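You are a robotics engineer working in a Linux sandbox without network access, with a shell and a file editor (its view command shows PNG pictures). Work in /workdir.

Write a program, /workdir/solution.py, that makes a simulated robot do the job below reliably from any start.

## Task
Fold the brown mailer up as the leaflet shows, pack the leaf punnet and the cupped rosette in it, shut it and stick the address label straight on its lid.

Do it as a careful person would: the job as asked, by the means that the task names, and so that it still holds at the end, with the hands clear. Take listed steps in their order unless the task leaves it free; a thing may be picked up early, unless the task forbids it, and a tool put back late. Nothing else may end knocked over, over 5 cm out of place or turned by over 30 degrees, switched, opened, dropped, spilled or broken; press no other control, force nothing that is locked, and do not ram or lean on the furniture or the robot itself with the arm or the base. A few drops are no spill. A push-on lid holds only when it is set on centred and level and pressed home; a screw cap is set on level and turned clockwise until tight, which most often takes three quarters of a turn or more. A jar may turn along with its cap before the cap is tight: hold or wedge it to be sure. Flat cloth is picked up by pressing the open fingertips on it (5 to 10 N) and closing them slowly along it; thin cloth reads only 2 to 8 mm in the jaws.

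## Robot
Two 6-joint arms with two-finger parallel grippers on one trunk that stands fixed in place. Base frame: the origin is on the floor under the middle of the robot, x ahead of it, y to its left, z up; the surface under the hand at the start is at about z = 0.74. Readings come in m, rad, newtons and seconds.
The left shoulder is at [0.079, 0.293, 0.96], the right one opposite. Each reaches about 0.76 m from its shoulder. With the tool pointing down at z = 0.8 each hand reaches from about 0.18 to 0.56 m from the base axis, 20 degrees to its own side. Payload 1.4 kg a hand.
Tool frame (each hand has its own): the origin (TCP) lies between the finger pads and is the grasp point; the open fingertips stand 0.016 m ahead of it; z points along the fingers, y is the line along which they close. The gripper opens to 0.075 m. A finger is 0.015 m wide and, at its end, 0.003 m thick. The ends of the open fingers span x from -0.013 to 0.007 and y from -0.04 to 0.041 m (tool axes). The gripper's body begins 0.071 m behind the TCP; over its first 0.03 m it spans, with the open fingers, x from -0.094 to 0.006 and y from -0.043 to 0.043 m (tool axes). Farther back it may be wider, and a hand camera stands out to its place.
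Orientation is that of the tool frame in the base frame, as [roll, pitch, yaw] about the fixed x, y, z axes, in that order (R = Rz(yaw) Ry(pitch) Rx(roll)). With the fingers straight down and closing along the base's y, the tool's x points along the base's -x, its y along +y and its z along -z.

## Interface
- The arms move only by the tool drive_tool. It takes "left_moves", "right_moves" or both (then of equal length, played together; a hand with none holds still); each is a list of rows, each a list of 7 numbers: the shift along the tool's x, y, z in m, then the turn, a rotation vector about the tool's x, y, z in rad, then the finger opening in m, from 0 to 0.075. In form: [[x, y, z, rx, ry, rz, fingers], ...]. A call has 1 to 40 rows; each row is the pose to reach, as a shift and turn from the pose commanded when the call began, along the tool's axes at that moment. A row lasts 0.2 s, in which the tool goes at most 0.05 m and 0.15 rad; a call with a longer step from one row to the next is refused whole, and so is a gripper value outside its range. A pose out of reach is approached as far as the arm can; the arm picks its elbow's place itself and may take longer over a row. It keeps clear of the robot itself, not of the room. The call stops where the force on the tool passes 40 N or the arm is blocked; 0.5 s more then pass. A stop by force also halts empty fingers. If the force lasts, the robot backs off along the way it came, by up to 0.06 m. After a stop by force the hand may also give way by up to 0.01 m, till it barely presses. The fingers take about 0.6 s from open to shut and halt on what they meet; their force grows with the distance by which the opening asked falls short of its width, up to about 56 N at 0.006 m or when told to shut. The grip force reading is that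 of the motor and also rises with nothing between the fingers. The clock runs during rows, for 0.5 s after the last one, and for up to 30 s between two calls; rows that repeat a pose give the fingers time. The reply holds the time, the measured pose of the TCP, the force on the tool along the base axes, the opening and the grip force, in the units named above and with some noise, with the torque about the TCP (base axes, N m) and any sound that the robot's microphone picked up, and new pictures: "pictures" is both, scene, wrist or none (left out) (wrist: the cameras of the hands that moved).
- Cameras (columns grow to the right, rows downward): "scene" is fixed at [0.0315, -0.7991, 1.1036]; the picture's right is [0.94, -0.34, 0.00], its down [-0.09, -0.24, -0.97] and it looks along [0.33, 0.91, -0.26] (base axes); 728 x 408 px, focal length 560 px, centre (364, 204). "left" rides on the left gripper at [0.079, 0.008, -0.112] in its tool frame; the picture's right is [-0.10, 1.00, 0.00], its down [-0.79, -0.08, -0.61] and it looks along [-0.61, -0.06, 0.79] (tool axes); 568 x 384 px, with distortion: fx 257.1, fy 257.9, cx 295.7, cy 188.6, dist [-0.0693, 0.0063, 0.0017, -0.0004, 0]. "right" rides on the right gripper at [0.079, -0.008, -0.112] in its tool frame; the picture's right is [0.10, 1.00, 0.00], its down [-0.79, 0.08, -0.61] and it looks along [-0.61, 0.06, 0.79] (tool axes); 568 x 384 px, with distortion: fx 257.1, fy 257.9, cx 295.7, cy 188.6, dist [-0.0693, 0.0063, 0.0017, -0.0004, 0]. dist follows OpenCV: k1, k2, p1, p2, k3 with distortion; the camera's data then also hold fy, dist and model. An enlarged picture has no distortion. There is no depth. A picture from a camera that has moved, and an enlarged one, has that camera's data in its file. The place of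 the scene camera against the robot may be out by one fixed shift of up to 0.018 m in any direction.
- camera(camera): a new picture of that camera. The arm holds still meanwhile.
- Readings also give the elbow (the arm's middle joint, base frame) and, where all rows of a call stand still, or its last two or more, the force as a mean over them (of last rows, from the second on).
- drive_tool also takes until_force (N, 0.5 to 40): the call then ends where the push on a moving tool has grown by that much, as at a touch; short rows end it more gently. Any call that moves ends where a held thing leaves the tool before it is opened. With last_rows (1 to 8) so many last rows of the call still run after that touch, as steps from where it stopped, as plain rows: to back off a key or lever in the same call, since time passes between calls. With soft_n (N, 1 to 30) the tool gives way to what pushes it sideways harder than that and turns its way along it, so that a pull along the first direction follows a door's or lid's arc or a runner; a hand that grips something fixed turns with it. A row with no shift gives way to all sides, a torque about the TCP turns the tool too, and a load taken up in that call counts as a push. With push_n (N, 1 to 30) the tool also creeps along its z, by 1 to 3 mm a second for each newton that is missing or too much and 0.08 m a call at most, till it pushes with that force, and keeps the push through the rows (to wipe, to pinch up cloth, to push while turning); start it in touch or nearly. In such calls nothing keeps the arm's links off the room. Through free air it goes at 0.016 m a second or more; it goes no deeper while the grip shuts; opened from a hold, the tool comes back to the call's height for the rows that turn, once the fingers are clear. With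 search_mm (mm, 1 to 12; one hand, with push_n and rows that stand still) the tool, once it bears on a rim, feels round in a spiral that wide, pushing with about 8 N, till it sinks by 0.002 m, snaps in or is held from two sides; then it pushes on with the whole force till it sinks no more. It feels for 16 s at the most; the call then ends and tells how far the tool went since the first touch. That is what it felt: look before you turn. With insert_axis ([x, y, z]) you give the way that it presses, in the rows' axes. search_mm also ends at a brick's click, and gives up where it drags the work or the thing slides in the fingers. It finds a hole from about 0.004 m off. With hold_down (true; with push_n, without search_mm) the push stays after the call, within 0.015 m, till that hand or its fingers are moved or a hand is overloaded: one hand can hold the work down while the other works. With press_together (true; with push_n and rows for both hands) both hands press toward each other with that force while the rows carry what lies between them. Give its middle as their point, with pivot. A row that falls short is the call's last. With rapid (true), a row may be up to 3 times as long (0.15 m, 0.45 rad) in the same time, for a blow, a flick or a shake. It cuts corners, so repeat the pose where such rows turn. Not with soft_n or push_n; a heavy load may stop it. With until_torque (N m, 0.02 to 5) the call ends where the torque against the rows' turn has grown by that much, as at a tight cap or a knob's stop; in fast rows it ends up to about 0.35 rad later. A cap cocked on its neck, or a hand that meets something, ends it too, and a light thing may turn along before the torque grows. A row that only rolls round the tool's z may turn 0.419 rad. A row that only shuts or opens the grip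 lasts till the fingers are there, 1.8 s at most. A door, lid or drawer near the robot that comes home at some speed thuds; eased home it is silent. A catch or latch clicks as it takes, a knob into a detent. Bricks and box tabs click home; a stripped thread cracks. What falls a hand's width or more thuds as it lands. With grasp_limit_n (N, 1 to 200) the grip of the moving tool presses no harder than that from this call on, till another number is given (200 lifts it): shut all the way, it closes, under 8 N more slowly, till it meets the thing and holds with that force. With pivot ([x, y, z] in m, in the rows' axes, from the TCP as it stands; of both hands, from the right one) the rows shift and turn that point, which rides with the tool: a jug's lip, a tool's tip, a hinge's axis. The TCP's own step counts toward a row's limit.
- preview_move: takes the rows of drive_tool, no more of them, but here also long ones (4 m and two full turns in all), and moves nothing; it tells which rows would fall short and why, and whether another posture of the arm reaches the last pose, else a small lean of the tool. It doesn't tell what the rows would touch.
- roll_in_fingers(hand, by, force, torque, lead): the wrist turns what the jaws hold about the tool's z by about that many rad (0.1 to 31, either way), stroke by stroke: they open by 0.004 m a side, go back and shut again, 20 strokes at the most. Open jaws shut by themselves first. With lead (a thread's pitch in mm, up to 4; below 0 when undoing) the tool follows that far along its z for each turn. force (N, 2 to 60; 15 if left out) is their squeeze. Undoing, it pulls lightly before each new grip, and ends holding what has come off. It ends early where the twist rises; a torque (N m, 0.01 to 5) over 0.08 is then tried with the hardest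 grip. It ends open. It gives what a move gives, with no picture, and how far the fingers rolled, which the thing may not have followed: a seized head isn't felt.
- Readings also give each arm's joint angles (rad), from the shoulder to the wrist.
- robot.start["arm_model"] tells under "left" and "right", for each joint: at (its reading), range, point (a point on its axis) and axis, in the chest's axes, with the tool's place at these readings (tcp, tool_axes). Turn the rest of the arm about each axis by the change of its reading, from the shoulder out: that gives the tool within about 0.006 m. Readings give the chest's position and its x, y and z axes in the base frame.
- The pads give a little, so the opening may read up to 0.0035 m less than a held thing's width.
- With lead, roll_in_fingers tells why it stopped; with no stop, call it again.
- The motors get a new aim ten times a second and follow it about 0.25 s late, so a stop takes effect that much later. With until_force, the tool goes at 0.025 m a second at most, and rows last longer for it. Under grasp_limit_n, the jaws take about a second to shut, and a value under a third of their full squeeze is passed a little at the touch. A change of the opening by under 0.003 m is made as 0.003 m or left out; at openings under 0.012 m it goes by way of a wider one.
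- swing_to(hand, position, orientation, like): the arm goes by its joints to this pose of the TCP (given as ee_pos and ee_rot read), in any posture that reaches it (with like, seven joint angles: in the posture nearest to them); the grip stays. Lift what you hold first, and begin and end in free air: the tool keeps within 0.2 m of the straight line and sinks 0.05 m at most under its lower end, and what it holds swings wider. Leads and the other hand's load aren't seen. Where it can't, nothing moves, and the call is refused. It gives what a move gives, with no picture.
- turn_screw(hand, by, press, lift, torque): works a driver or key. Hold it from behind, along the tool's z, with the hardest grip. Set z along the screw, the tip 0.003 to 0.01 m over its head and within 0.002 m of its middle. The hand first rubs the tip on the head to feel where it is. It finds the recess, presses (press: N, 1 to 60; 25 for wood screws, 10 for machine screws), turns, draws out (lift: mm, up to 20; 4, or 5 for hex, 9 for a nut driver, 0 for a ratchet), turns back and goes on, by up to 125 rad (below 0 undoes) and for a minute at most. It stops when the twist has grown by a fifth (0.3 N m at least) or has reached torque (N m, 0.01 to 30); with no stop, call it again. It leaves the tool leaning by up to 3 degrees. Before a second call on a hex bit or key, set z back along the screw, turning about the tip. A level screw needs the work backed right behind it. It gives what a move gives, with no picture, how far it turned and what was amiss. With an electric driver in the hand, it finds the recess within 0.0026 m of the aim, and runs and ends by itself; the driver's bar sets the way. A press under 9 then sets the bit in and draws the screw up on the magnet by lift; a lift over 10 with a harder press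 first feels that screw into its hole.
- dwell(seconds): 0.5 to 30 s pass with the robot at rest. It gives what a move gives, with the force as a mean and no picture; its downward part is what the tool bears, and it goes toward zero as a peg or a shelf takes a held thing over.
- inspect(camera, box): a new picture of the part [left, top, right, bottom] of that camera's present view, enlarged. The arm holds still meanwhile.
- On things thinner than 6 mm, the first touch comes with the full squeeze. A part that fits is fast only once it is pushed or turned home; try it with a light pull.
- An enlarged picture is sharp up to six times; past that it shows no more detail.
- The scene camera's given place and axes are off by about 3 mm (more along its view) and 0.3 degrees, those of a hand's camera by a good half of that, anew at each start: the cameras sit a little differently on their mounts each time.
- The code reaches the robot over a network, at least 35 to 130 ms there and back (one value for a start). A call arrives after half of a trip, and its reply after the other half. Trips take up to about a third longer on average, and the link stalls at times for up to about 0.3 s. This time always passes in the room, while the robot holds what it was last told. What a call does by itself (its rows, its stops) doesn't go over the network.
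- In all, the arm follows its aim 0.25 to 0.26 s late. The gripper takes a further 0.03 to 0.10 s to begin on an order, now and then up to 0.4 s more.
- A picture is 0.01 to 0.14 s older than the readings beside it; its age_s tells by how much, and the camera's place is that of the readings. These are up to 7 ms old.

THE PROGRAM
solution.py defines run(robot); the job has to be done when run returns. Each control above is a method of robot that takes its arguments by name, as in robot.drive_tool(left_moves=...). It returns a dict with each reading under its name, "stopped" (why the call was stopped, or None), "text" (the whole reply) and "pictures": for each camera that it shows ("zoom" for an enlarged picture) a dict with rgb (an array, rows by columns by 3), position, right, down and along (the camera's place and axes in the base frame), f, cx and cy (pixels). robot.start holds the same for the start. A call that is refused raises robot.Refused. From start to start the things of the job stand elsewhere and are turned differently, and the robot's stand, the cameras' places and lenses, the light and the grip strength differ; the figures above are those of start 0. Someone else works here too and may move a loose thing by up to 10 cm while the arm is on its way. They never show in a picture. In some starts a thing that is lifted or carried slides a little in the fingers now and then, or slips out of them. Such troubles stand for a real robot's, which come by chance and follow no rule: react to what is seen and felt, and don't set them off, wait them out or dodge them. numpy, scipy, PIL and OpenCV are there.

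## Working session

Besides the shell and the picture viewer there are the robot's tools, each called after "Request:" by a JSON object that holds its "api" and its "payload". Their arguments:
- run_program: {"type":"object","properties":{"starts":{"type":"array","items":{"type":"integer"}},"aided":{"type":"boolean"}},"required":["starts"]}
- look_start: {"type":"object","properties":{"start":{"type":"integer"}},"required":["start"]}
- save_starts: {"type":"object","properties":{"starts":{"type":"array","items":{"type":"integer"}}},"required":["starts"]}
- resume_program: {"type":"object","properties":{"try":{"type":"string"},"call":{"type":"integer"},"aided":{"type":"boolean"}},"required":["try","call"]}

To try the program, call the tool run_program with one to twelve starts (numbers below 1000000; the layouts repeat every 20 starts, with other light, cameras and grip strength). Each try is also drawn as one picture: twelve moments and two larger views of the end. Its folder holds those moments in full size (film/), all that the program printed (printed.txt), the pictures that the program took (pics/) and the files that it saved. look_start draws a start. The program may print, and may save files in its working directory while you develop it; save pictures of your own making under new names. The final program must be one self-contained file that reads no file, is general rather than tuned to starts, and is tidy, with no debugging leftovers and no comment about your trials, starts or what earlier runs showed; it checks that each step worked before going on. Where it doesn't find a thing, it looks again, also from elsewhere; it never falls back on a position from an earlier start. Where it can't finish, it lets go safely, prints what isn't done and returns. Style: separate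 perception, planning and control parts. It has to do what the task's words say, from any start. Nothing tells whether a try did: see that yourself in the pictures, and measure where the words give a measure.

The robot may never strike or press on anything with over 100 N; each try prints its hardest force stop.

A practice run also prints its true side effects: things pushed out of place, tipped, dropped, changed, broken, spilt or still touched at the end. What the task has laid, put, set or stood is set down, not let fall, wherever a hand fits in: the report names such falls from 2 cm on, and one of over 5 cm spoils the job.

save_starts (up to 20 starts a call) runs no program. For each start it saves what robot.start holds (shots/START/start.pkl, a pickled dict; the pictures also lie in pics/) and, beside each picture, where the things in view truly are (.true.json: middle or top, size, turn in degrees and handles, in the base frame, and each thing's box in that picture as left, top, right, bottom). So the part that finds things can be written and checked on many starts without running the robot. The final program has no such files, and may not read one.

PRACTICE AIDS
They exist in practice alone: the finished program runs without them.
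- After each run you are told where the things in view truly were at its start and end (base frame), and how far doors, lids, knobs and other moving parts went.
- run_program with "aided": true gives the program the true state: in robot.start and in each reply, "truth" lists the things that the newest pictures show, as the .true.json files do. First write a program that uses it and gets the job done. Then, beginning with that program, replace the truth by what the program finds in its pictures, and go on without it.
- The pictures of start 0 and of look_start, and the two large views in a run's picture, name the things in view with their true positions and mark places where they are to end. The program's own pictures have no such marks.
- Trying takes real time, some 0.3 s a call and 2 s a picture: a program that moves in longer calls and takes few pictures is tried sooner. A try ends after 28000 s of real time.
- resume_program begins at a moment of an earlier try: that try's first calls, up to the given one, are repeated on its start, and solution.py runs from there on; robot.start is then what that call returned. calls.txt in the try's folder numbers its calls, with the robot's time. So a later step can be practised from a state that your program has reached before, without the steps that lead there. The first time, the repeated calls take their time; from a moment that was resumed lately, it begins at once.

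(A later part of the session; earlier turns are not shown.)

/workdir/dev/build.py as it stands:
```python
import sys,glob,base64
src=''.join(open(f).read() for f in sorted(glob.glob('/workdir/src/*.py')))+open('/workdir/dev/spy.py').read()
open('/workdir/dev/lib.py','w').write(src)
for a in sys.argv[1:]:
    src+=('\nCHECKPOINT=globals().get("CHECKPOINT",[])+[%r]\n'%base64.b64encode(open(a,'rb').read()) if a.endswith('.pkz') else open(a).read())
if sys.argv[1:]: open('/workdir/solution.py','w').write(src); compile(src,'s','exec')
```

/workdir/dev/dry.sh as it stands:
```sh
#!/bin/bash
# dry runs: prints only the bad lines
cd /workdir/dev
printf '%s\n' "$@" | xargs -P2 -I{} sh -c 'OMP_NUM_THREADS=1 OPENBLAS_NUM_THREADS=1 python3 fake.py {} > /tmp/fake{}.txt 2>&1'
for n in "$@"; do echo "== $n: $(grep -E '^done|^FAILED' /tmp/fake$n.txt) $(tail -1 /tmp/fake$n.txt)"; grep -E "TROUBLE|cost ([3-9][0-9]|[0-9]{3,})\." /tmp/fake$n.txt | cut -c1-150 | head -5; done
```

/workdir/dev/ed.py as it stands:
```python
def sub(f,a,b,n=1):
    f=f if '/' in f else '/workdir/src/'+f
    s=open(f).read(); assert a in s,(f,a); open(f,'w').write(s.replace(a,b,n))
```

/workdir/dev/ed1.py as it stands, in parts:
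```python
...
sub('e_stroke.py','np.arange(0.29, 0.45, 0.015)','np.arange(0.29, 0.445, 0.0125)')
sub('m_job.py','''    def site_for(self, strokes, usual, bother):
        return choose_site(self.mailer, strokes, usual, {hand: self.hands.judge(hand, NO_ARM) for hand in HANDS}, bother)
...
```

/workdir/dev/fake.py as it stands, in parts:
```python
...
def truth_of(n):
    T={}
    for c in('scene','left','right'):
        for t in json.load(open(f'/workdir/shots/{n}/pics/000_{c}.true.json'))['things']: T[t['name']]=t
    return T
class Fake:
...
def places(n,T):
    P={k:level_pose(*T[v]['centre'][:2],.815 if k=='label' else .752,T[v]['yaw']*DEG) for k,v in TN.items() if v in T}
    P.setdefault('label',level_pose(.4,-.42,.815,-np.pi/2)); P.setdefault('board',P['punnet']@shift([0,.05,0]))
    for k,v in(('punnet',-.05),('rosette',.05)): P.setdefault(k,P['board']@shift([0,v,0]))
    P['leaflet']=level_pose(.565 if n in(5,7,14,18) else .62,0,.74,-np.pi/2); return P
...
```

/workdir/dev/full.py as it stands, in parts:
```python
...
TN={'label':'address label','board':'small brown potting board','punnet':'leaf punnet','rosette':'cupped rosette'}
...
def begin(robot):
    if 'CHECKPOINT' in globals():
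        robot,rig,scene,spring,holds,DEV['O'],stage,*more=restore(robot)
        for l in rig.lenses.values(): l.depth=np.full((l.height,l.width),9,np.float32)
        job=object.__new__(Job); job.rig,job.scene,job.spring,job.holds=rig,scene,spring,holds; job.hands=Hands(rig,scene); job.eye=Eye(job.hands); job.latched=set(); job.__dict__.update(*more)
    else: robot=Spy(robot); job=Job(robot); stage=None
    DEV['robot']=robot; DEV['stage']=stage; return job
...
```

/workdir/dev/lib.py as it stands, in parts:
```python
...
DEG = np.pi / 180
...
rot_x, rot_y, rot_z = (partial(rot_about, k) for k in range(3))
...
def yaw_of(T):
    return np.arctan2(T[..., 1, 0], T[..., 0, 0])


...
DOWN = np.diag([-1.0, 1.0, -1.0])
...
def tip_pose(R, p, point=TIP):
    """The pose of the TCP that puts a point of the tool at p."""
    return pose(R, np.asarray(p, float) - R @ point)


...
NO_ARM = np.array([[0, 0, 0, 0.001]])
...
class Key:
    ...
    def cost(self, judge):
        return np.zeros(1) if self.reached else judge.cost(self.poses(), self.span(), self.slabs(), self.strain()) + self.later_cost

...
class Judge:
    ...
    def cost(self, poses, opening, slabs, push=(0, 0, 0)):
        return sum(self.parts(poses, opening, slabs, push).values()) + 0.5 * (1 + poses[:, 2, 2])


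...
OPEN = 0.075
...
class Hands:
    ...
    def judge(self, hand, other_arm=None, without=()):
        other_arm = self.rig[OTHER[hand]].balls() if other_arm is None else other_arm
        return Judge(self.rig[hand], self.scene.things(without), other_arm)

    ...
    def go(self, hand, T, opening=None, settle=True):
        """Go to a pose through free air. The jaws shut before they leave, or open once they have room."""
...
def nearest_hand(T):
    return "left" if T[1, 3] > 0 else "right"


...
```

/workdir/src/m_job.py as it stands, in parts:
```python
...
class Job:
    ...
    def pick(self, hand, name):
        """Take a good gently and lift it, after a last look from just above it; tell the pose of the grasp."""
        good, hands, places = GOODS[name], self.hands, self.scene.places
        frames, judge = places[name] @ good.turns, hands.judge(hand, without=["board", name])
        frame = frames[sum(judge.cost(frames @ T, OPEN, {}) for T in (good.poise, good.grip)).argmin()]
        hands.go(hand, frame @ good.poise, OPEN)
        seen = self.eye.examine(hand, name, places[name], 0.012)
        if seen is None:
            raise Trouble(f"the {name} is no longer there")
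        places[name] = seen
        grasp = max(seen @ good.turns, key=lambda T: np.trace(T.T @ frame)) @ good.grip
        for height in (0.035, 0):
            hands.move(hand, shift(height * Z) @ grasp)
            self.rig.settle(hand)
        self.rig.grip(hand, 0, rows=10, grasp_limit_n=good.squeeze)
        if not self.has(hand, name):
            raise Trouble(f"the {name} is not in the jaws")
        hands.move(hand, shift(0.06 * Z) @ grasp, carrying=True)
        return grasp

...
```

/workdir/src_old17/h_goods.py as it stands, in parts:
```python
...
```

```bash
cd /workdir/dev; cat ../src/h_goods.py; grep -E "real places" /tmp/fake8.txt /tmp/fake15.txt; grep -A8 -m1 "put_in punnet" /tmp/fake8.txt; cat > q18.py <<'E'
import sys; sys.argv=['x']
src=open('fake.py').read().split("if __name__")[0]; exec(src)
for n in range(20):
    T=truth_of(n); job=begin(Fake(n)); sc=job.scene; sc.unexplored=set()
    try: sc.places=places(n,T)
    except KeyError: print(n,'unseen'); continue
    out=[]
    for name,good in GOODS.items():
        if TN[name] not in T: out.append(name+' unseen'); continue
        P=sc.places[name]; hand=nearest_hand(P); frames=P@good.turns; J=job.hands.judge(hand,NO_ARM,without=['board',name])
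        c=np.array([J.cost(frames@G,OPEN,{}) for G in(good.poise,good.grip)]); k=c.sum(0).argmin()
        out.append('%s (%.0f %.0f %.0f) %s'%(name,*P[:2,3]*1000,yaw_of(P)/DEG,np.round(c[:,k],0) if name=='rosette' else np.round(c.T,0).tolist()))
    print(n,*out)
E
python3 q18.py
```

```text
# ======================================================================
# Planning: the goods
# ======================================================================

class Good:
    """A thing to pack. It stands on the origin of its frame, and the jaws take it across its y axis (mm, N, degrees).

    It is set down with a slight tilt, which keeps the thick part of the outer finger off the side wall.
    """

    def __init__(self, size, symmetry, squeeze, place, tilt, grip, lean):
        self.size, self.squeeze = np.array(size) * MM, squeeze
        low_edge = self.size[1] / 2 * abs(np.sin(tilt * DEG))
        self.place = pose(rot_y(tilt * DEG) @ rot_z(np.pi / 2), [place * MM, 0, CARD / 2 + low_edge])
        self.grip = tip_pose(rot_y(-lean * DEG) @ DOWN, np.array(grip) * MM)
        self.poise = tip_pose(rot_y(5 * DEG) @ DOWN, 0.05 * Z)
        self.turns = pose(rot_z(np.arange(symmetry) * 2 * np.pi / symmetry), np.zeros(3))


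GOODS = {"rosette": Good((48, 48, 23), 24, 3, -36, 12, (0, 0, 8), 34),
         "punnet": Good((85, 52, 17), 2, 4, 27, -10, (-2, 0, 5), 30)}


def set_in(mailer, good, packed=()):
    """The way of a good down into the box, to the right of those at the `packed` poses, and back out of the flap's way."""
    u = max([good.place[0, 3], *(min(T[0, 3] + 0.06, 0.04) for T in packed)])
    T = shift((u - good.place[0, 3]) * X) @ good.place @ good.grip
    return [Key(mailer, "base", apply(T, TIP) / MM + (0, v, w), opening=good.size[1] / MM, ways=T[:3, :3])
            for v, w in ((-45, 90), (0, 78), (0, 8), (7, 5), (7, -1))]

/tmp/fake8.txt:real places /workdir/runs/105_start8/ck_0069.pkz
#219 put_in punnet t=671
  TROUBLE the left arm cannot reach that pose
packing the punnet: the left arm cannot reach that pose; looking again
#228 put_in punnet t=695
  TROUBLE the left arm cannot reach that pose
packing the punnet: the left arm cannot reach that pose; looking again
#237 put_in punnet t=725
  TROUBLE the left arm cannot reach that pose
packing the punnet: the left arm cannot reach that pose; looking again
0 rosette (421 380 32) [0. 0.] punnet (474 295 32) [[0.0, 0.0], [137.0, 163.0]]
1 rosette (442 282 -59) [0. 0.] punnet (357 230 -59) [[0.0, 0.0], [113.0, 141.0]]
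2 rosette (345 320 88) [0. 0.] punnet (445 315 88) [[0.0, 0.0], [0.0, 0.0]]
3 rosette (419 256 120) [0. 0.] punnet (506 306 120) [[3.0, 119.0], [1.0, 0.0]]
4 rosette (419 160 173) [0. 0.] punnet (431 259 173) [[230.0, 231.0], [0.0, 0.0]]
5 rosette (413 287 130) [0. 0.] punnet (490 351 130) [[105.0, 123.0], [0.0, 0.0]]
6 rosette (386 236 -106) [0. 0.] punnet (289 263 -106) [[0.0, 3.0], [0.0, 0.0]]
7 rosette (461 95 174) [0. 0.] punnet (472 195 174) [[203.0, 218.0], [2.0, 0.0]]
8 rosette (544 293 -176) [2. 1.] punnet (538 393 -176) [[207.0, 235.0], [137.0, 0.0]]
9 rosette (418 278 137) [0. 0.] punnet (486 352 137) [[111.0, 133.0], [1.0, 0.0]]
10 rosette (411 295 90) [0. 0.] punnet (511 295 90) [[0.0, 0.0], [0.0, 0.0]]
11 rosette (537 424 -103) [3. 2.] punnet (440 447 -103) [[105.0, 124.0], [0.0, 0.0]]
12 rosette (384 247 -118) [0. 0.] punnet (295 293 -118) [[0.0, 120.0], [0.0, 0.0]]
13 rosette (424 427 53) [0. 0.] punnet (504 366 53) [[3.0, 0.0], [118.0, 146.0]]
14 rosette (405 458 9) [0. 0.] punnet (420 359 9) [[0.0, 0.0], [232.0, 232.0]]
15 rosette (518 181 178) [1. 1.] punnet (522 281 178) [[231.0, 251.0], [132.0, 0.0]]
16 rosette (454 308 -26) [0. 0.] punnet (411 218 -26) [[0.0, 0.0], [187.0, 202.0]]
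17 rosette (528 328 -99) [1. 0.] punnet (430 344 -99) [[0.0, 106.0], [0.0, 0.0]]
18 rosette (319 451 63) [0. 0.] punnet (408 406 63) [[0.0, 0.0], [114.0, 139.0]]
19 rosette (346 254 30) [0. 0.] punnet (397 168 30) [[0.0, 0.0], [108.0, 131.0]]
```

```bash
cd /workdir/dev; python3 - <<'E'
from ed import sub
sub('h_goods.py','''        self.poise = tip_pose(rot_y(5 * DEG) @ DOWN, 0.05 * Z)
''','')
sub('h_goods.py','''GOODS = {''','''POISES = tip_pose(rot_y(np.array([5, -5, -15, -25]) * DEG) @ DOWN, 0.05 * Z)
GOODS = {''')
sub('h_goods.py','''def set_in(''','''def choose_poise(good, place, judge):
    """The good's frame, turned as suits the hand, and a pose just above it that is as upright as the arm allows."""
    frames = place @ good.turns
    cost = np.array([judge.cost(frames @ poise, OPEN, {}) + 3 * k for k, poise in enumerate(POISES)]) + judge.cost(frames @ good.grip, OPEN, {})
    k, turn = np.unravel_index(cost.argmin(), cost.shape)
    return frames[turn], frames[turn] @ POISES[k]


def set_in(''')
sub('m_job.py','''        frames, judge = places[name] @ good.turns, hands.judge(hand, without=["board", name])
        frame = frames[sum(judge.cost(frames @ T, OPEN, {}) for T in (good.poise, good.grip)).argmin()]
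        hands.go(hand, frame @ good.poise, OPEN)
''','''        frame, poise = choose_poise(good, places[name], hands.judge(hand, without=["board", name]))
        hands.go(hand, poise, OPEN)
''')
E
python3 build.py; ./dry.sh 8 15; echo "USE_TRUTH=False; WATCH=1" > r1.py; python3 build.py full.py r1.py
```

```text
== 8: done sticking the label on #349 end real 127 t=1094
== 15: done sticking the label on #354 end real 132 t=1089
```

Request:
{"api": "run_program", "payload": {"starts": [23,28,34,35,36,37,38,39,24,25,27,33], "aided": true}}

```text
start 23: the program ran to its end; ended at 1983 s after 824 calls; force stops 0; side effects: none; picture: runs/114_start23/film.png
truly, at the start (base frame, m): brown mailer middle [0.401, -0.031, 0.741], turned -115.0 degrees; leaf punnet middle [0.506, 0.306, 0.76], turned 120.0 degrees; brown mailer inside top [0.405, -0.033, 0.743], turned -115.0 degrees; cupped rosette middle [0.419, 0.256, 0.763], turned 120.0 degrees; address label middle [0.467, -0.353, 0.815], turned -100.0 degrees; brown mailer left front ear middle [0.373, 0.094, 0.741], turned to -0.0 degrees (shut 90.0, open 0.0); brown mailer right wall top middle [0.337, -0.167, 0.741], turned to -0.0 degrees (shut 90.0, open 0.0); brown mailer front wall middle [0.329, 0.003, 0.741], turned to 0.0 degrees (shut 90.0, open 0.0); brown mailer right outer wall middle [0.352, -0.136, 0.741], turned to -0.0 degrees (shut 90.0, open 0.0); brown mailer right front ear middle [0.287, -0.09, 0.741], turned to -0.0 degrees (shut 90.0, open 0.0); brown mailer right inner wall middle [0.323, -0.198, 0.741], turned to -0.0 degrees (shut 90.0, open 0.0); brown mailer left outer wall middle [0.45, 0.073, 0.741], turned to -0.0 degrees (shut 90.0, open 0.0);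 brown mailer left wall top middle [0.465, 0.104, 0.741], turned to -0.0 degrees (shut 90.0, open 0.0); brown mailer left inner wall middle [0.479, 0.135, 0.741], turned to -0.0 degrees (shut 90.0, open 0.0); brown mailer right back ear middle [0.43, -0.157, 0.741], turned to 0.0 degrees (shut 90.0, open 0.0); small brown potting board middle [0.463, 0.281, 0.746], turned 120.0 degrees
truly, at the end (base frame, m): brown mailer middle [0.397, -0.03, 0.741], turned -112.0 degrees; leaf punnet middle [0.387, -0.058, 0.751], turned 159.0 degrees; cupped rosette middle [0.414, 0.005, 0.754], turned -176.0 degrees; address label middle [0.39, -0.055, 0.804], turned -112.0 degrees; label feeder middle [0.513, -0.361, 0.777], turned -100.0 degrees; small brown potting board middle [0.461, 0.295, 0.746], turned 115.0 degrees; brown mailer right wall top middle [0.367, -0.104, 0.805], turned to 80.3 degrees (shut 90.0, open 0.0); brown mailer right outer wall middle [0.366, -0.107, 0.773], turned to 89.6 degrees (shut 90.0, open 0.0); brown mailer right inner wall middle [0.369, -0.101, 0.775], turned to 98.9 degrees (shut 90.0, open 0.0); brown mailer right lid wing middle [0.372, -0.096, 0.779], turned to 93.3 degrees (shut 90.0, open 0.0); brown mailer right front ear middle [0.341, -0.094, 0.772], turned to 89.4 degrees (shut 90.0, open 0.0); brown mailer left wall top middle [0.426, 0.045, 0.805], turned to 83.9 degrees (shut 90.0, open 0.0); brown mailer lid middle [0.397, -0.03, 0.802], turned to 91.5 degrees (shut 90.0, open 0.0); brown mailer left front ear middle [0.4, 0.055, 0.772], turned to 89.4 degrees (shut 90.0, open 0.0); brown mailer back wall middle [0.441, -0.047, 0.773], turned to 91.2 degrees (shut 90.0, open 0.0); brown mailer left outer wall middle [0.427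, 0.048, 0.773], turned to 89.6 degrees (shut 90.0, open 0.0)
truly, parts that move: brown mailer left front ear turns from 90 (shut) to 0 (open) degrees: -0 at the start, -1.2 to 157.1 on the way, 89.4 at the end; brown mailer right wall top turns from 90 (shut) to 0 (open) degrees: -0 at the start, -0.4 to 98.2 on the way, 80.3 at the end; brown mailer front wall turns from 90 (shut) to 0 (open) degrees: 0 at the start, 0 to 96.9 on the way, 89.2 at the end; brown mailer right outer wall turns from 90 (shut) to 0 (open) degrees: -0 at the start, -0 to 90.5 on the way, 89.6 at the end; brown mailer right front ear turns from 90 (shut) to 0 (open) degrees: -0 at the start, -6.3 to 161.3 on the way, 89.4 at the end; brown mailer right inner wall turns from 90 (shut) to 0 (open) degrees: -0 at the start, -0 to 111.3 on the way, 98.9 at the end; brown mailer left outer wall turns from 90 (shut) to 0 (open) degrees: -0 at the start, -0.9 to 90.5 on the way, 89.6 at the end; brown mailer left wall top turns from 90 (shut) to 0 (open) degrees: -0 at the start, -0.5 to 89 on the way, 83.9 at the end
the left back ear fold: the front wall is not between the fingers; looking again
done sticking the label on

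start 28: the program ran to its end; ended at 174 s after 64 calls; force stops 0; side effects: none; picture: runs/114_start28/film.png
truly, at the start (base frame, m): brown mailer middle [0.324, -0.048, 0.741], turned -126.0 degrees; leaf punnet middle [0.538, 0.393, 0.76], turned -176.0 degrees; brown mailer inside top [0.327, -0.05, 0.743], turned -126.0 degrees; cupped rosette middle [0.545, 0.293, 0.763], turned -176.0 degrees; address label middle [0.373, -0.317, 0.815], turned -90.0 degrees; brown mailer right back ear middle [0.328, -0.176, 0.741], turned to 0.0 degrees (shut 90.0, open 0.0); brown mailer right outer wall middle [0.256, -0.14, 0.741], turned to -0.0 degrees (shut 90.0, open 0.0); brown mailer back wall middle [0.389, -0.095, 0.741], turned to -0.0 degrees (shut 90.0, open 0.0); brown mailer right wall top middle [0.235, -0.169, 0.741], turned to -0.0 degrees (shut 90.0, open 0.0); brown mailer right front ear middle [0.2, -0.083, 0.741], turned to -0.0 degrees (shut 90.0, open 0.0); brown mailer left front ear middle [0.32, 0.081, 0.741], turned to -0.0 degrees (shut 90.0, open 0.0); brown mailer right inner wall middle [0.215, -0.196, 0.741], turned to -0.0 degrees (shut 90.0, open 0.0); brown mailer right lid wing middle [0.396, -0.218, 0.741], turned to 0.0 degrees (shut 90.0, open 0.0); brown mailer front wall middle [0.259, 0.0, 0.741], turned to 0.0 degrees (shut 90.0, open 0.0); brown mailer lid middle [0.452, -0.142, 0.741], turned to -0.0 degrees (shut 90.0, open 0.0); brown mailer left wall top middle [0.412, 0.073, 0.741], turned to -0.0 degrees (shut 90.0, open 0.0)
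truly, at the end (base frame, m): brown mailer middle [0.324, -0.048, 0.741], turned -126.0 degrees; leaf punnet middle [0.538, 0.393, 0.76], turned -176.0 degrees; brown mailer inside top [0.327, -0.05, 0.743], turned -126.0 degrees; cupped rosette middle [0.545, 0.293, 0.763], turned -176.0 degrees; address label middle [0.373, -0.317, 0.815], turned -90.0 degrees; small brown potting board middle [0.541, 0.343, 0.746], turned -176.0 degrees; brown mailer left inner wall middle [0.432, 0.101, 0.741], turned to -0.0 degrees (shut 90.0, open 0.0); brown mailer left wall top middle [0.412, 0.073, 0.741], turned to -0.0 degrees (shut 90.0, open 0.0); brown mailer left outer wall middle [0.391, 0.045, 0.741], turned to -0.0 degrees (shut 90.0, open 0.0); brown mailer left front ear middle [0.32, 0.081, 0.741], turned to -0.0 degrees (shut 90.0, open 0.0); brown mailer left back ear middle [0.447, -0.012, 0.741], turned to 0.0 degrees (shut 90.0, open 0.0); brown mailer left lid wing middle [0.508, -0.065, 0.741], turned to 0.0 degrees (shut 90.0, open 0.0); mailer leaflet middle [0.75, -0.011, 0.873], turned -100.0 degrees; brown mailer front wall middle [0.259, 0.0, 0.741], turned to 0.0 degrees (shut 90.0, open 0.0); brown mailer back wall middle [0.389, -0.095, 0.741], turned to -0.0 degrees (shut 90.0, open 0.0); brown mailer lid middle [0.452, -0.142, 0.741], turned to -0.0 degrees (shut 90.0, open 0.0)
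truly, parts that move: brown mailer right back ear turns from 90 (shut) to 0 (open) degrees: 0 at the start, 0 to 0 on the way, 0 at the end; brown mailer right outer wall turns from 90 (shut) to 0 (open) degrees: -0 at the start, -0 to -0 on the way, -0 at the end; brown mailer back wall turns from 90 (shut) to 0 (open) degrees: -0 at the start, -0 to -0 on the way, -0 at the end; brown mailer right wall top turns from 90 (shut) to 0 (open) degrees: -0 at the start, -0 to -0 on the way, -0 at the end; brown mailer right front ear turns from 90 (shut) to 0 (open) degrees: -0 at the start, -0 to -0 on the way, -0 at the end; brown mailer left front ear turns from 90 (shut) to 0 (open) degrees: -0 at the start, -0 to -0 on the way, -0 at the end; brown mailer right inner wall turns from 90 (shut) to 0 (open) degrees: -0 at the start, -0 to -0 on the way, -0 at the end; brown mailer right lid wing turns from 90 (shut) to 0 (open) degrees: 0 at the start, 0 to 0 on the way, 0 at the end
FAILED in finding the things Trouble('the right arm could not be calibrated')

start 34: the program ran to its end; ended at 1938 s after 855 calls; force stops 1, the hardest at 40 N; side effects: none; picture: runs/114_start34/film.png
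truly, at the start (base frame, m): brown mailer middle [0.237, 0.1, 0.741], turned -102.0 degrees; leaf punnet middle [0.42, 0.359, 0.76], turned 9.0 degrees; brown mailer inside top [0.241, 0.099, 0.743], turned -102.0 degrees; cupped rosette middle [0.405, 0.458, 0.763], turned 9.0 degrees; address label middle [0.33, -0.283, 0.815], turned -123.0 degrees; brown mailer right back ear middle [0.292, -0.016, 0.741], turned to 0.0 degrees (shut 90.0, open 0.0); brown mailer left inner wall middle [0.276, 0.279, 0.741], turned to -0.0 degrees (shut 90.0, open 0.0); brown mailer right outer wall middle [0.212, -0.013, 0.741], turned to -0.0 degrees (shut 90.0, open 0.0); brown mailer right wall top middle [0.205, -0.047, 0.741], turned to -0.0 degrees (shut 90.0, open 0.0); brown mailer left wall top middle [0.268, 0.246, 0.741], turned to -0.0 degrees (shut 90.0, open 0.0); brown mailer back wall middle [0.315, 0.083, 0.741], turned to -0.0 degrees (shut 90.0, open 0.0); brown mailer right lid wing middle [0.372, -0.027, 0.741], turned to 0.0 degrees (shut 90.0, open 0.0); brown mailer right inner wall middle [0.198, -0.08, 0.741], turned to -0.0 degrees (shut 90.0, open 0.0); brown mailer left outer wall middle [0.261, 0.212, 0.741], turned to -0.0 degrees (shut 90.0, open 0.0); brown mailer right front ear middle [0.138, 0.017, 0.741], turned to -0.0 degrees (shut 90.0, open 0.0); brown mailer lid middle [0.392, 0.066, 0.741], turned to -0.0 degrees (shut 90.0, open 0.0)
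truly, at the end (base frame, m): brown mailer middle [0.375, -0.013, 0.741], turned -103.0 degrees; leaf punnet middle [0.365, -0.041, 0.751], turned -13.0 degrees; cupped rosette middle [0.388, 0.022, 0.754], turned 60.0 degrees; address label middle [0.33, -0.283, 0.815], turned -123.0 degrees; brown mailer lid middle [0.376, -0.013, 0.811], turned to 81.3 degrees (shut 90.0, open 0.0); brown mailer right wall top middle [0.357, -0.091, 0.805], turned to 89.4 degrees (shut 90.0, open 0.0); brown mailer tuck flap middle [0.33, -0.003, 0.789], turned to 97.4 degrees (shut 90.0, open 0.0); brown mailer right lid wing middle [0.357, -0.082, 0.788], turned to 91.8 degrees (shut 90.0, open 0.0); brown mailer front wall middle [0.327, -0.002, 0.773], turned to 89.4 degrees (shut 90.0, open 0.0); brown mailer right outer wall middle [0.356, -0.094, 0.773], turned to 89.6 degrees (shut 90.0, open 0.0); brown mailer left wall top middle [0.394, 0.065, 0.804], turned to 93.3 degrees (shut 90.0, open 0.0); brown mailer left lid wing middle [0.39, 0.057, 0.788], turned to 92.0 degrees (shut 90.0, open 0.0); brown mailer back wall middle [0.422, -0.024, 0.773], turned to 91.2 degrees (shut 90.0, open 0.0); brown mailer left front ear middle [0.366, 0.071, 0.772], turned to 89.4 degrees (shut 90.0, open 0.0); brown mailer left inner wall middle [0.393, 0.061, 0.773], turned to 86.0 degrees (shut 90.0, open 0.0); brown mailer left outer wall middle [0.394, 0.068, 0.773], turned to 89.6 degrees (shut 90.0, open 0.0)
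truly, parts that move: brown mailer right back ear turns from 90 (shut) to 0 (open) degrees: 0 at the start, -32.4 to 161.5 on the way, 89.4 at the end; brown mailer left inner wall turns from 90 (shut) to 0 (open) degrees: -0 at the start, -0 to 109.3 on the way, 86 at the end; brown mailer right outer wall turns from 90 (shut) to 0 (open) degrees: -0 at the start, -0.1 to 90.6 on the way, 89.6 at the end; brown mailer right wall top turns from 90 (shut) to 0 (open) degrees: -0 at the start, -0.7 to 90.8 on the way, 89.4 at the end; brown mailer left wall top turns from 90 (shut) to 0 (open) degrees: -0 at the start, -0.1 to 99.1 on the way, 93.3 at the end; brown mailer back wall turns from 90 (shut) to 0 (open) degrees: -0 at the start, -0 to 149.4 on the way, 91.2 at the end; brown mailer right lid wing turns from 90 (shut) to 0 (open) degrees: 0 at the start, 0 to 158.9 on the way, 91.8 at the end; brown mailer right inner wall turns from 90 (shut) to 0 (open) degrees: -0 at the start, -0.6 to 109.8 on the way, 90 at the end
FAILED in shutting the lid Trouble('shutting the lid did not work')

start 35: the program ran to its end; ended at 1986 s after 846 calls; force stops 0; side effects: none; picture: runs/114_start35/film.png
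truly, at the start (base frame, m): brown mailer middle [0.374, -0.067, 0.741], turned -73.0 degrees; leaf punnet middle [0.522, 0.281, 0.76], turned 178.0 degrees; brown mailer inside top [0.378, -0.066, 0.743], turned -73.0 degrees; cupped rosette middle [0.518, 0.181, 0.763], turned 178.0 degrees; address label middle [0.427, -0.359, 0.815], turned -126.0 degrees; brown mailer right front ear middle [0.328, -0.187, 0.741], turned to -0.0 degrees (shut 90.0, open 0.0); brown mailer front wall middle [0.297, -0.091, 0.741], turned to 0.0 degrees (shut 90.0, open 0.0); brown mailer right outer wall middle [0.408, -0.177, 0.741], turned to -0.0 degrees (shut 90.0, open 0.0); brown mailer right wall top middle [0.418, -0.211, 0.741], turned to -0.0 degrees (shut 90.0, open 0.0); brown mailer right inner wall middle [0.428, -0.243, 0.741], turned to -0.0 degrees (shut 90.0, open 0.0); brown mailer left front ear middle [0.269, 0.007, 0.741], turned to -0.0 degrees (shut 90.0, open 0.0); brown mailer right back ear middle [0.479, -0.141, 0.741], turned to 0.0 degrees (shut 90.0, open 0.0); brown mailer back wall middle [0.451, -0.044, 0.741], turned to -0.0 degrees (shut 90.0, open 0.0); brown mailer left outer wall middle [0.341, 0.043, 0.741], turned to -0.0 degrees (shut 90.0, open 0.0); brown mailer left wall top middle [0.33, 0.076, 0.741], turned to -0.0 degrees (shut 90.0, open 0.0); brown mailer left back ear middle [0.42, 0.053, 0.741], turned to 0.0 degrees (shut 90.0, open 0.0)
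truly, at the end (base frame, m): brown mailer middle [0.375, -0.051, 0.741], turned -110.0 degrees; leaf punnet middle [0.371, -0.068, 0.751], turned 166.0 degrees; brown mailer inside top [0.378, -0.053, 0.743], turned -110.0 degrees; cupped rosette middle [0.399, -0.01, 0.754], turned -106.0 degrees; address label middle [0.369, -0.076, 0.804], turned -111.0 degrees; label feeder middle [0.465, -0.387, 0.777], turned -126.0 degrees; brown mailer right wall top middle [0.347, -0.126, 0.804], turned to 93.6 degrees (shut 90.0, open 0.0); brown mailer right back ear middle [0.372, -0.136, 0.771], turned to 89.4 degrees (shut 90.0, open 0.0); brown mailer right outer wall middle [0.345, -0.129, 0.773], turned to 89.6 degrees (shut 90.0, open 0.0); brown mailer right lid wing middle [0.352, -0.118, 0.779], turned to 94.0 degrees (shut 90.0, open 0.0); brown mailer right inner wall middle [0.348, -0.123, 0.773], turned to 85.8 degrees (shut 90.0, open 0.0); brown mailer right front ear middle [0.32, -0.117, 0.772], turned to 89.4 degrees (shut 90.0, open 0.0); small brown potting board middle [0.52, 0.231, 0.746], turned 178.0 degrees; brown mailer lid middle [0.375, -0.051, 0.802], turned to 91.5 degrees (shut 90.0, open 0.0); brown mailer back wall middle [0.42, -0.068, 0.773], turned to 91.2 degrees (shut 90.0, open 0.0); brown mailer left wall top middle [0.402, 0.024, 0.805], turned to 86.7 degrees (shut 90.0, open 0.0)
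truly, parts that move: brown mailer right front ear turns from 90 (shut) to 0 (open) degrees: -0 at the start, -1.9 to 161.2 on the way, 89.4 at the end; brown mailer front wall turns from 90 (shut) to 0 (open) degrees: 0 at the start, 0 to 103.3 on the way, 89.2 at the end; brown mailer right outer wall turns from 90 (shut) to 0 (open) degrees: -0 at the start, -0.1 to 90.6 on the way, 89.6 at the end; brown mailer right wall top turns from 90 (shut) to 0 (open) degrees: -0 at the start, -0.2 to 94.3 on the way, 93.6 at the end; brown mailer right inner wall turns from 90 (shut) to 0 (open) degrees: -0 at the start, -0 to 109.3 on the way, 85.8 at the end; brown mailer left front ear turns from 90 (shut) to 0 (open) degrees: -0 at the start, -4.3 to 160.8 on the way, 89.4 at the end; brown mailer right back ear turns from 90 (shut) to 0 (open) degrees: 0 at the start, -31.2 to 162 on the way, 89.4 at the end; brown mailer back wall turns from 90 (shut) to 0 (open) degrees: -0 at the start, -0 to 149.1 on the way, 91.2 at the end
done sticking the label on

start 36: the program ran to its end; ended at 869 s after 330 calls; force stops 0; side effects: post box front is still touched; post box flap is still touched; picture: runs/114_start36/film.png
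truly, at the start (base frame, m): brown mailer middle [0.291, -0.104, 0.741], turned -85.0 degrees; leaf punnet middle [0.411, 0.218, 0.76], turned -26.0 degrees; brown mailer inside top [0.295, -0.103, 0.743], turned -85.0 degrees; cupped rosette middle [0.454, 0.308, 0.763], turned -26.0 degrees; address label middle [0.336, -0.424, 0.815], turned -81.0 degrees; brown mailer right back ear middle [0.379, -0.197, 0.741], turned to 0.0 degrees (shut 90.0, open 0.0); brown mailer right outer wall middle [0.302, -0.218, 0.741], turned to -0.0 degrees (shut 90.0, open 0.0); brown mailer right wall top middle [0.305, -0.253, 0.741], turned to -0.0 degrees (shut 90.0, open 0.0); brown mailer back wall middle [0.371, -0.096, 0.741], turned to -0.0 degrees (shut 90.0, open 0.0); brown mailer right lid wing middle [0.458, -0.183, 0.741], turned to 0.0 degrees (shut 90.0, open 0.0); brown mailer right inner wall middle [0.308, -0.287, 0.741], turned to -0.0 degrees (shut 90.0, open 0.0); brown mailer right front ear middle [0.222, -0.212, 0.741], turned to -0.0 degrees (shut 90.0, open 0.0); brown mailer lid middle [0.45, -0.089, 0.741], turned to -0.0 degrees (shut 90.0, open 0.0); brown mailer front wall middle [0.211, -0.111, 0.741], turned to 0.0 degrees (shut 90.0, open 0.0); brown mailer left inner wall middle [0.274, 0.079, 0.741], turned to -0.0 degrees (shut 90.0, open 0.0); brown mailer left wall top middle [0.277, 0.045, 0.741], turned to -0.0 degrees (shut 90.0, open 0.0)
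truly, at the end (base frame, m): brown mailer middle [0.348, -0.126, 0.741], turned -84.0 degrees; leaf punnet middle [0.411, 0.218, 0.76], turned -26.0 degrees; brown mailer inside top [0.352, -0.126, 0.743], turned -84.0 degrees; cupped rosette middle [0.454, 0.308, 0.763], turned -26.0 degrees; address label middle [0.336, -0.424, 0.815], turned -81.0 degrees; brown mailer right front ear middle [0.312, -0.232, 0.771], turned to -1.3 degrees (shut 90.0, open 0.0); brown mailer front wall middle [0.302, -0.131, 0.773], turned to 93.2 degrees (shut 90.0, open 0.0); brown mailer left lid wing middle [0.358, -0.029, 0.848], turned to 0.7 degrees (shut 90.0, open 0.0); brown mailer right outer wall middle [0.361, -0.24, 0.742], turned to 0.4 degrees (shut 90.0, open 0.0); brown mailer right lid wing middle [0.379, -0.218, 0.848], turned to 1.2 degrees (shut 90.0, open 0.0); brown mailer right back ear middle [0.406, -0.221, 0.772], turned to -13.1 degrees (shut 90.0, open 0.0); brown mailer back wall middle [0.389, -0.121, 0.772], turned to 104.1 degrees (shut 90.0, open 0.0); brown mailer right wall top middle [0.365, -0.275, 0.742], turned to -0.3 degrees (shut 90.0, open 0.0); brown mailer lid middle [0.369, -0.124, 0.848], turned to 1.6 degrees (shut 90.0, open 0.0); brown mailer tuck flap middle [0.349, -0.126, 0.921], turned to 0.7 degrees (shut 90.0, open 0.0); brown mailer right inner wall middle [0.369, -0.309, 0.742], turned to 0.2 degrees (shut 90.0, open 0.0)
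truly, parts that move: brown mailer right back ear turns from 90 (shut) to 0 (open) degrees: 0 at the start, -28.2 to 0.4 on the way, -13.1 at the end; brown mailer right outer wall turns from 90 (shut) to 0 (open) degrees: -0 at the start, -0 to 4.6 on the way, 0.4 at the end; brown mailer right wall top turns from 90 (shut) to 0 (open) degrees: -0 at the start, -0.3 to -0 on the way, -0.3 at the end; brown mailer back wall turns from 90 (shut) to 0 (open) degrees: -0 at the start, -0 to 148.5 on the way, 104.1 at the end; brown mailer right lid wing turns from 90 (shut) to 0 (open) degrees: 0 at the start, 0 to 12.2 on the way, 1.2 at the end; brown mailer right inner wall turns from 90 (shut) to 0 (open) degrees: -0 at the start, -0 to 0.3 on the way, 0.2 at the end; brown mailer right front ear turns from 90 (shut) to 0 (open) degrees: -0 at the start, -5.9 to -0 on the way, -1.3 at the end; brown mailer lid turns from 90 (shut) to 0 (open) degrees: -0 at the start, -0.2 to 12.2 on the way, 1.6 at the end
the left back ear fold: the front wall is not between the fingers; looking again
the left back ear fold: the front wall is not between the fingers; looking again
FAILED in folding the sides Trouble('the left back ear fold did not work')

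start 37: the program ran to its end; ended at 1989 s after 836 calls; force stops 0; side effects: none; picture: runs/114_start37/film.png
truly, at the start (base frame, m): brown mailer middle [0.401, -0.072, 0.741], turned -105.0 degrees; leaf punnet middle [0.43, 0.344, 0.76], turned -99.0 degrees; brown mailer inside top [0.405, -0.073, 0.743], turned -105.0 degrees; cupped rosette middle [0.528, 0.328, 0.763], turned -99.0 degrees; address label middle [0.436, -0.326, 0.815], turned -116.0 degrees; brown mailer left inner wall middle [0.447, 0.105, 0.741], turned to -0.0 degrees (shut 90.0, open 0.0); brown mailer left front ear middle [0.35, 0.046, 0.741], turned to -0.0 degrees (shut 90.0, open 0.0); brown mailer left wall top middle [0.439, 0.073, 0.741], turned to -0.0 degrees (shut 90.0, open 0.0); brown mailer right front ear middle [0.299, -0.15, 0.741], turned to -0.0 degrees (shut 90.0, open 0.0); brown mailer left outer wall middle [0.43, 0.039, 0.741], turned to -0.0 degrees (shut 90.0, open 0.0); brown mailer right outer wall middle [0.371, -0.184, 0.741], turned to -0.0 degrees (shut 90.0, open 0.0); brown mailer front wall middle [0.323, -0.052, 0.741], turned to 0.0 degrees (shut 90.0, open 0.0); brown mailer right wall top middle [0.363, -0.217, 0.741], turned to -0.0 degrees (shut 90.0, open 0.0); brown mailer right inner wall middle [0.354, -0.25, 0.741], turned to -0.0 degrees (shut 90.0, open 0.0); small brown potting board middle [0.479, 0.336, 0.746], turned -99.0 degrees; brown mailer right back ear middle [0.451, -0.19, 0.741], turned to 0.0 degrees (shut 90.0, open 0.0)
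truly, at the end (base frame, m): leaf punnet middle [0.39, -0.071, 0.751], turned 163.0 degrees; cupped rosette middle [0.412, -0.002, 0.754], turned -32.0 degrees; address label middle [0.393, -0.065, 0.804], turned -108.0 degrees; label feeder middle [0.479, -0.346, 0.777], turned -116.0 degrees; small brown potting board middle [0.479, 0.336, 0.746], turned -99.0 degrees; brown mailer right wall top middle [0.372, -0.117, 0.805], turned to 89.2 degrees (shut 90.0, open 0.0); brown mailer right outer wall middle [0.371, -0.12, 0.773], turned to 89.6 degrees (shut 90.0, open 0.0); brown mailer right back ear middle [0.398, -0.125, 0.771], turned to 89.4 degrees (shut 90.0, open 0.0); brown mailer right lid wing middle [0.376, -0.109, 0.779], turned to 91.2 degrees (shut 90.0, open 0.0); brown mailer right inner wall middle [0.373, -0.113, 0.774], turned to 90.1 degrees (shut 90.0, open 0.0); brown mailer right front ear middle [0.346, -0.108, 0.772], turned to 89.4 degrees (shut 90.0, open 0.0); brown mailer lid middle [0.397, -0.041, 0.802], turned to 91.3 degrees (shut 90.0, open 0.0); brown mailer left wall top middle [0.422, 0.036, 0.805], turned to 84.8 degrees (shut 90.0, open 0.0); brown mailer left front ear middle [0.395, 0.044, 0.772], turned to 89.4 degrees (shut 90.0, open 0.0); brown mailer back wall middle [0.443, -0.056, 0.773], turned to 91.2 degrees (shut 90.0, open 0.0); brown mailer left outer wall middle [0.423, 0.039, 0.773], turned to 89.6 degrees (shut 90.0, open 0.0)
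truly, parts that move: brown mailer left inner wall turns from 90 (shut) to 0 (open) degrees: -0 at the start, -0 to 110.3 on the way, 94.5 at the end; brown mailer left front ear turns from 90 (shut) to 0 (open) degrees: -0 at the start, -1.4 to 158.5 on the way, 89.4 at the end; brown mailer left wall top turns from 90 (shut) to 0 (open) degrees: -0 at the start, -0.1 to 98.8 on the way, 84.8 at the end; brown mailer right front ear turns from 90 (shut) to 0 (open) degrees: -0 at the start, -6.5 to 159.4 on the way, 89.4 at the end; brown mailer left outer wall turns from 90 (shut) to 0 (open) degrees: -0 at the start, -0 to 90.5 on the way, 89.6 at the end; brown mailer right outer wall turns from 90 (shut) to 0 (open) degrees: -0 at the start, -0.6 to 90.5 on the way, 89.6 at the end; brown mailer front wall turns from 90 (shut) to 0 (open) degrees: 0 at the start, 0 to 96.5 on the way, 89.2 at the end; brown mailer right wall top turns from 90 (shut) to 0 (open) degrees: -0 at the start, -0.4 to 94.4 on the way, 89.2 at the end
done sticking the label on

start 38: the program ran to its end; ended at 1548 s after 597 calls; force stops 1, the hardest at 57 N; side effects: post box front is still touched; picture: runs/114_start38/film.png
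truly, at the start (base frame, m): brown mailer middle [0.255, 0.098, 0.741], turned -87.0 degrees; leaf punnet middle [0.408, 0.406, 0.76], turned 63.0 degrees; brown mailer inside top [0.259, 0.098, 0.743], turned -87.0 degrees; cupped rosette middle [0.318, 0.451, 0.763], turned 63.0 degrees; address label middle [0.303, -0.256, 0.815], turned -101.0 degrees; small brown potting board middle [0.363, 0.429, 0.746], turned 63.0 degrees; brown mailer right outer wall middle [0.26, -0.017, 0.741], turned to -0.0 degrees (shut 90.0, open 0.0); brown mailer right wall top middle [0.262, -0.052, 0.741], turned to -0.0 degrees (shut 90.0, open 0.0); brown mailer right back ear middle [0.338, 0.0, 0.741], turned to 0.0 degrees (shut 90.0, open 0.0); brown mailer right inner wall middle [0.263, -0.086, 0.741], turned to -0.0 degrees (shut 90.0, open 0.0); brown mailer right front ear middle [0.181, -0.007, 0.741], turned to -0.0 degrees (shut 90.0, open 0.0); brown mailer back wall middle [0.336, 0.101, 0.741], turned to -0.0 degrees (shut 90.0, open 0.0); brown mailer left inner wall middle [0.247, 0.281, 0.741], turned to -0.0 degrees (shut 90.0, open 0.0); brown mailer front wall middle [0.175, 0.094, 0.741], turned to 0.0 degrees (shut 90.0, open 0.0); brown mailer right lid wing middle [0.418, 0.01, 0.741], turned to 0.0 degrees (shut 90.0, open 0.0); brown mailer left wall top middle [0.248, 0.248, 0.741], turned to -0.0 degrees (shut 90.0, open 0.0)
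truly, at the end (base frame, m): brown mailer middle [0.384, 0.065, 0.742], turned -84.0 degrees; leaf punnet middle [0.408, 0.406, 0.76], turned 63.0 degrees; brown mailer inside top [0.388, 0.065, 0.743], turned -84.0 degrees; cupped rosette middle [0.318, 0.451, 0.763], turned 63.0 degrees; address label middle [0.303, -0.256, 0.815], turned -101.0 degrees; brown mailer left front ear middle [0.324, 0.161, 0.771], turned to 0.5 degrees (shut 90.0, open 0.0); brown mailer front wall middle [0.334, 0.06, 0.773], turned to 87.4 degrees (shut 90.0, open 0.0); brown mailer left outer wall middle [0.373, 0.179, 0.742], turned to 0.1 degrees (shut 90.0, open 0.0); brown mailer left wall top middle [0.369, 0.214, 0.742], turned to -0.1 degrees (shut 90.0, open 0.0); brown mailer left back ear middle [0.432, 0.171, 0.77], turned to -11.9 degrees (shut 90.0, open 0.0); brown mailer back wall middle [0.438, 0.07, 0.773], turned to 80.4 degrees (shut 90.0, open 0.0); brown mailer left lid wing middle [0.437, 0.166, 0.851], turned to 1.1 degrees (shut 90.0, open 0.0); brown mailer right front ear middle [0.364, -0.018, 0.772], turned to 89.4 degrees (shut 90.0, open 0.0); brown mailer lid middle [0.447, 0.071, 0.851], turned to 5.5 degrees (shut 90.0, open 0.0); brown mailer left inner wall middle [0.366, 0.248, 0.742], turned to 0.0 degrees (shut 90.0, open 0.0); brown mailer right inner wall middle [0.394, -0.029, 0.807], turned to 72.0 degrees (shut 90.0, open 0.0)
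truly, parts that move: brown mailer right outer wall turns from 90 (shut) to 0 (open) degrees: -0 at the start, -0.9 to 90.5 on the way, 50.5 at the end; brown mailer right wall top turns from 90 (shut) to 0 (open) degrees: -0 at the start, -0.4 to 72.6 on the way, 38.4 at the end; brown mailer right back ear turns from 90 (shut) to 0 (open) degrees: 0 at the start, -30.1 to 156.6 on the way, 89.9 at the end; brown mailer right inner wall turns from 90 (shut) to 0 (open) degrees: -0 at the start, -0 to 120.4 on the way, 72 at the end; brown mailer right front ear turns from 90 (shut) to 0 (open) degrees: -0 at the start, -5.9 to 160.2 on the way, 89.4 at the end; brown mailer back wall turns from 90 (shut) to 0 (open) degrees: -0 at the start, -0 to 148.8 on the way, 80.4 at the end; brown mailer left inner wall turns from 90 (shut) to 0 (open) degrees: -0 at the start, -0 to 3.3 on the way, 0 at the end; brown mailer front wall turns from 90 (shut) to 0 (open) degrees: 0 at the start, 0 to 98.6 on the way, 87.4 at the end
the right wall: a move was stopped: stopped in row 3 (left hand): the force on the tool passed its limit at 57 N (the readings are from after the stop); the commanded pose is now the measured one; looking again
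the right wall: the front wall is not between the fingers; looking again
FAILED in folding the sides Trouble('the right wall did not work')

start 39: the program ran to its end; ended at 2531 s after 1034 calls; force stops 0; side effects: post board was pushed out of place; picture: runs/114_start39/film.png
truly, at the start (base frame, m): brown mailer middle [0.342, -0.13, 0.741], turned -58.0 degrees; leaf punnet middle [0.397, 0.168, 0.76], turned 30.0 degrees; brown mailer inside top [0.345, -0.128, 0.743], turned -58.0 degrees; cupped rosette middle [0.346, 0.254, 0.763], turned 30.0 degrees; address label middle [0.412, -0.417, 0.815], turned -115.0 degrees; brown mailer left back ear middle [0.354, -0.002, 0.741], turned to 0.0 degrees (shut 90.0, open 0.0); brown mailer left inner wall middle [0.244, 0.026, 0.741], turned to -0.0 degrees (shut 90.0, open 0.0); brown mailer left wall top middle [0.262, -0.003, 0.741], turned to -0.0 degrees (shut 90.0, open 0.0); brown mailer left lid wing middle [0.426, 0.035, 0.741], turned to 0.0 degrees (shut 90.0, open 0.0); small brown potting board middle [0.371, 0.211, 0.746], turned 30.0 degrees; brown mailer left outer wall middle [0.28, -0.032, 0.741], turned to -0.0 degrees (shut 90.0, open 0.0); brown mailer right front ear middle [0.329, -0.258, 0.741], turned to -0.0 degrees (shut 90.0, open 0.0); brown mailer front wall middle [0.274, -0.173, 0.741], turned to 0.0 degrees (shut 90.0, open 0.0); brown mailer right outer wall middle [0.403, -0.227, 0.741], turned to -0.0 degrees (shut 90.0, open 0.0); brown mailer right wall top middle [0.421, -0.257, 0.741], turned to -0.0 degrees (shut 90.0, open 0.0); brown mailer back wall middle [0.41, -0.087, 0.741], turned to -0.0 degrees (shut 90.0, open 0.0)
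truly, at the end (base frame, m): brown mailer middle [0.388, -0.064, 0.741], turned -105.0 degrees; leaf punnet middle [0.385, -0.091, 0.751], turned -15.0 degrees; address label middle [0.384, -0.088, 0.804], turned -105.0 degrees; brown mailer lid middle [0.388, -0.064, 0.802], turned to 91.3 degrees (shut 90.0, open 0.0); brown mailer right wall top middle [0.367, -0.142, 0.805], turned to 89.1 degrees (shut 90.0, open 0.0); brown mailer right lid wing middle [0.371, -0.133, 0.78], turned to 94.3 degrees (shut 90.0, open 0.0); brown mailer right inner wall middle [0.368, -0.138, 0.774], turned to 90.2 degrees (shut 90.0, open 0.0); brown mailer right outer wall middle [0.366, -0.145, 0.773], turned to 89.6 degrees (shut 90.0, open 0.0); brown mailer back wall middle [0.434, -0.077, 0.773], turned to 91.2 degrees (shut 90.0, open 0.0); brown mailer tuck flap middle [0.343, -0.052, 0.772], turned to 88.3 degrees (shut 90.0, open 0.0); brown mailer front wall middle [0.34, -0.052, 0.773], turned to 89.2 degrees (shut 90.0, open 0.0); brown mailer left wall top middle [0.408, 0.013, 0.804], turned to 91.4 degrees (shut 90.0, open 0.0); brown mailer left inner wall middle [0.407, 0.01, 0.774], turned to 87.9 degrees (shut 90.0, open 0.0); brown mailer left outer wall middle [0.409, 0.017, 0.773], turned to 89.6 degrees (shut 90.0, open 0.0); brown mailer left front ear middle [0.381, 0.02, 0.772], turned to 89.4 degrees (shut 90.0, open 0.0); small brown potting board middle [0.419, 0.235, 0.746], turned 54.0 degrees
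truly, parts that move: brown mailer left back ear turns from 90 (shut) to 0 (open) degrees: 0 at the start, -23.7 to 158.2 on the way, 89.4 at the end; brown mailer left inner wall turns from 90 (shut) to 0 (open) degrees: -0 at the start, -0 to 111.4 on the way, 87.9 at the end; brown mailer left wall top turns from 90 (shut) to 0 (open) degrees: -0 at the start, -0 to 92 on the way, 91.4 at the end; brown mailer left lid wing turns from 90 (shut) to 0 (open) degrees: 0 at the start, -0.4 to 153.4 on the way, 91 at the end; brown mailer left outer wall turns from 90 (shut) to 0 (open) degrees: -0 at the start, -0.2 to 90.5 on the way, 89.6 at the end; brown mailer right front ear turns from 90 (shut) to 0 (open) degrees: -0 at the start, -5.9 to 158.1 on the way, 89.4 at the end; brown mailer front wall turns from 90 (shut) to 0 (open) degrees: 0 at the start, 0 to 96.6 on the way, 89.2 at the end; brown mailer right outer wall turns from 90 (shut) to 0 (open) degrees: -0 at the start, -0 to 90.5 on the way, 89.6 at the end
the left back ear fold: the front wall is not between the fingers; looking again
the left back ear fold: the front wall is not between the fingers; looking again
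the left back ear fold: the front wall is not between the fingers; looking again
the left back ear fold: the front wall is not between the fingers; looking again
packing the punnet: the punnet is not in the jaws; looking again
FAILED in sticking the label on Trouble('shutting the lid did not work')

start 24: the program ran to its end; ended at 1497 s after 607 calls; force stops 0; side effects: none; picture: runs/114_start24/film.png
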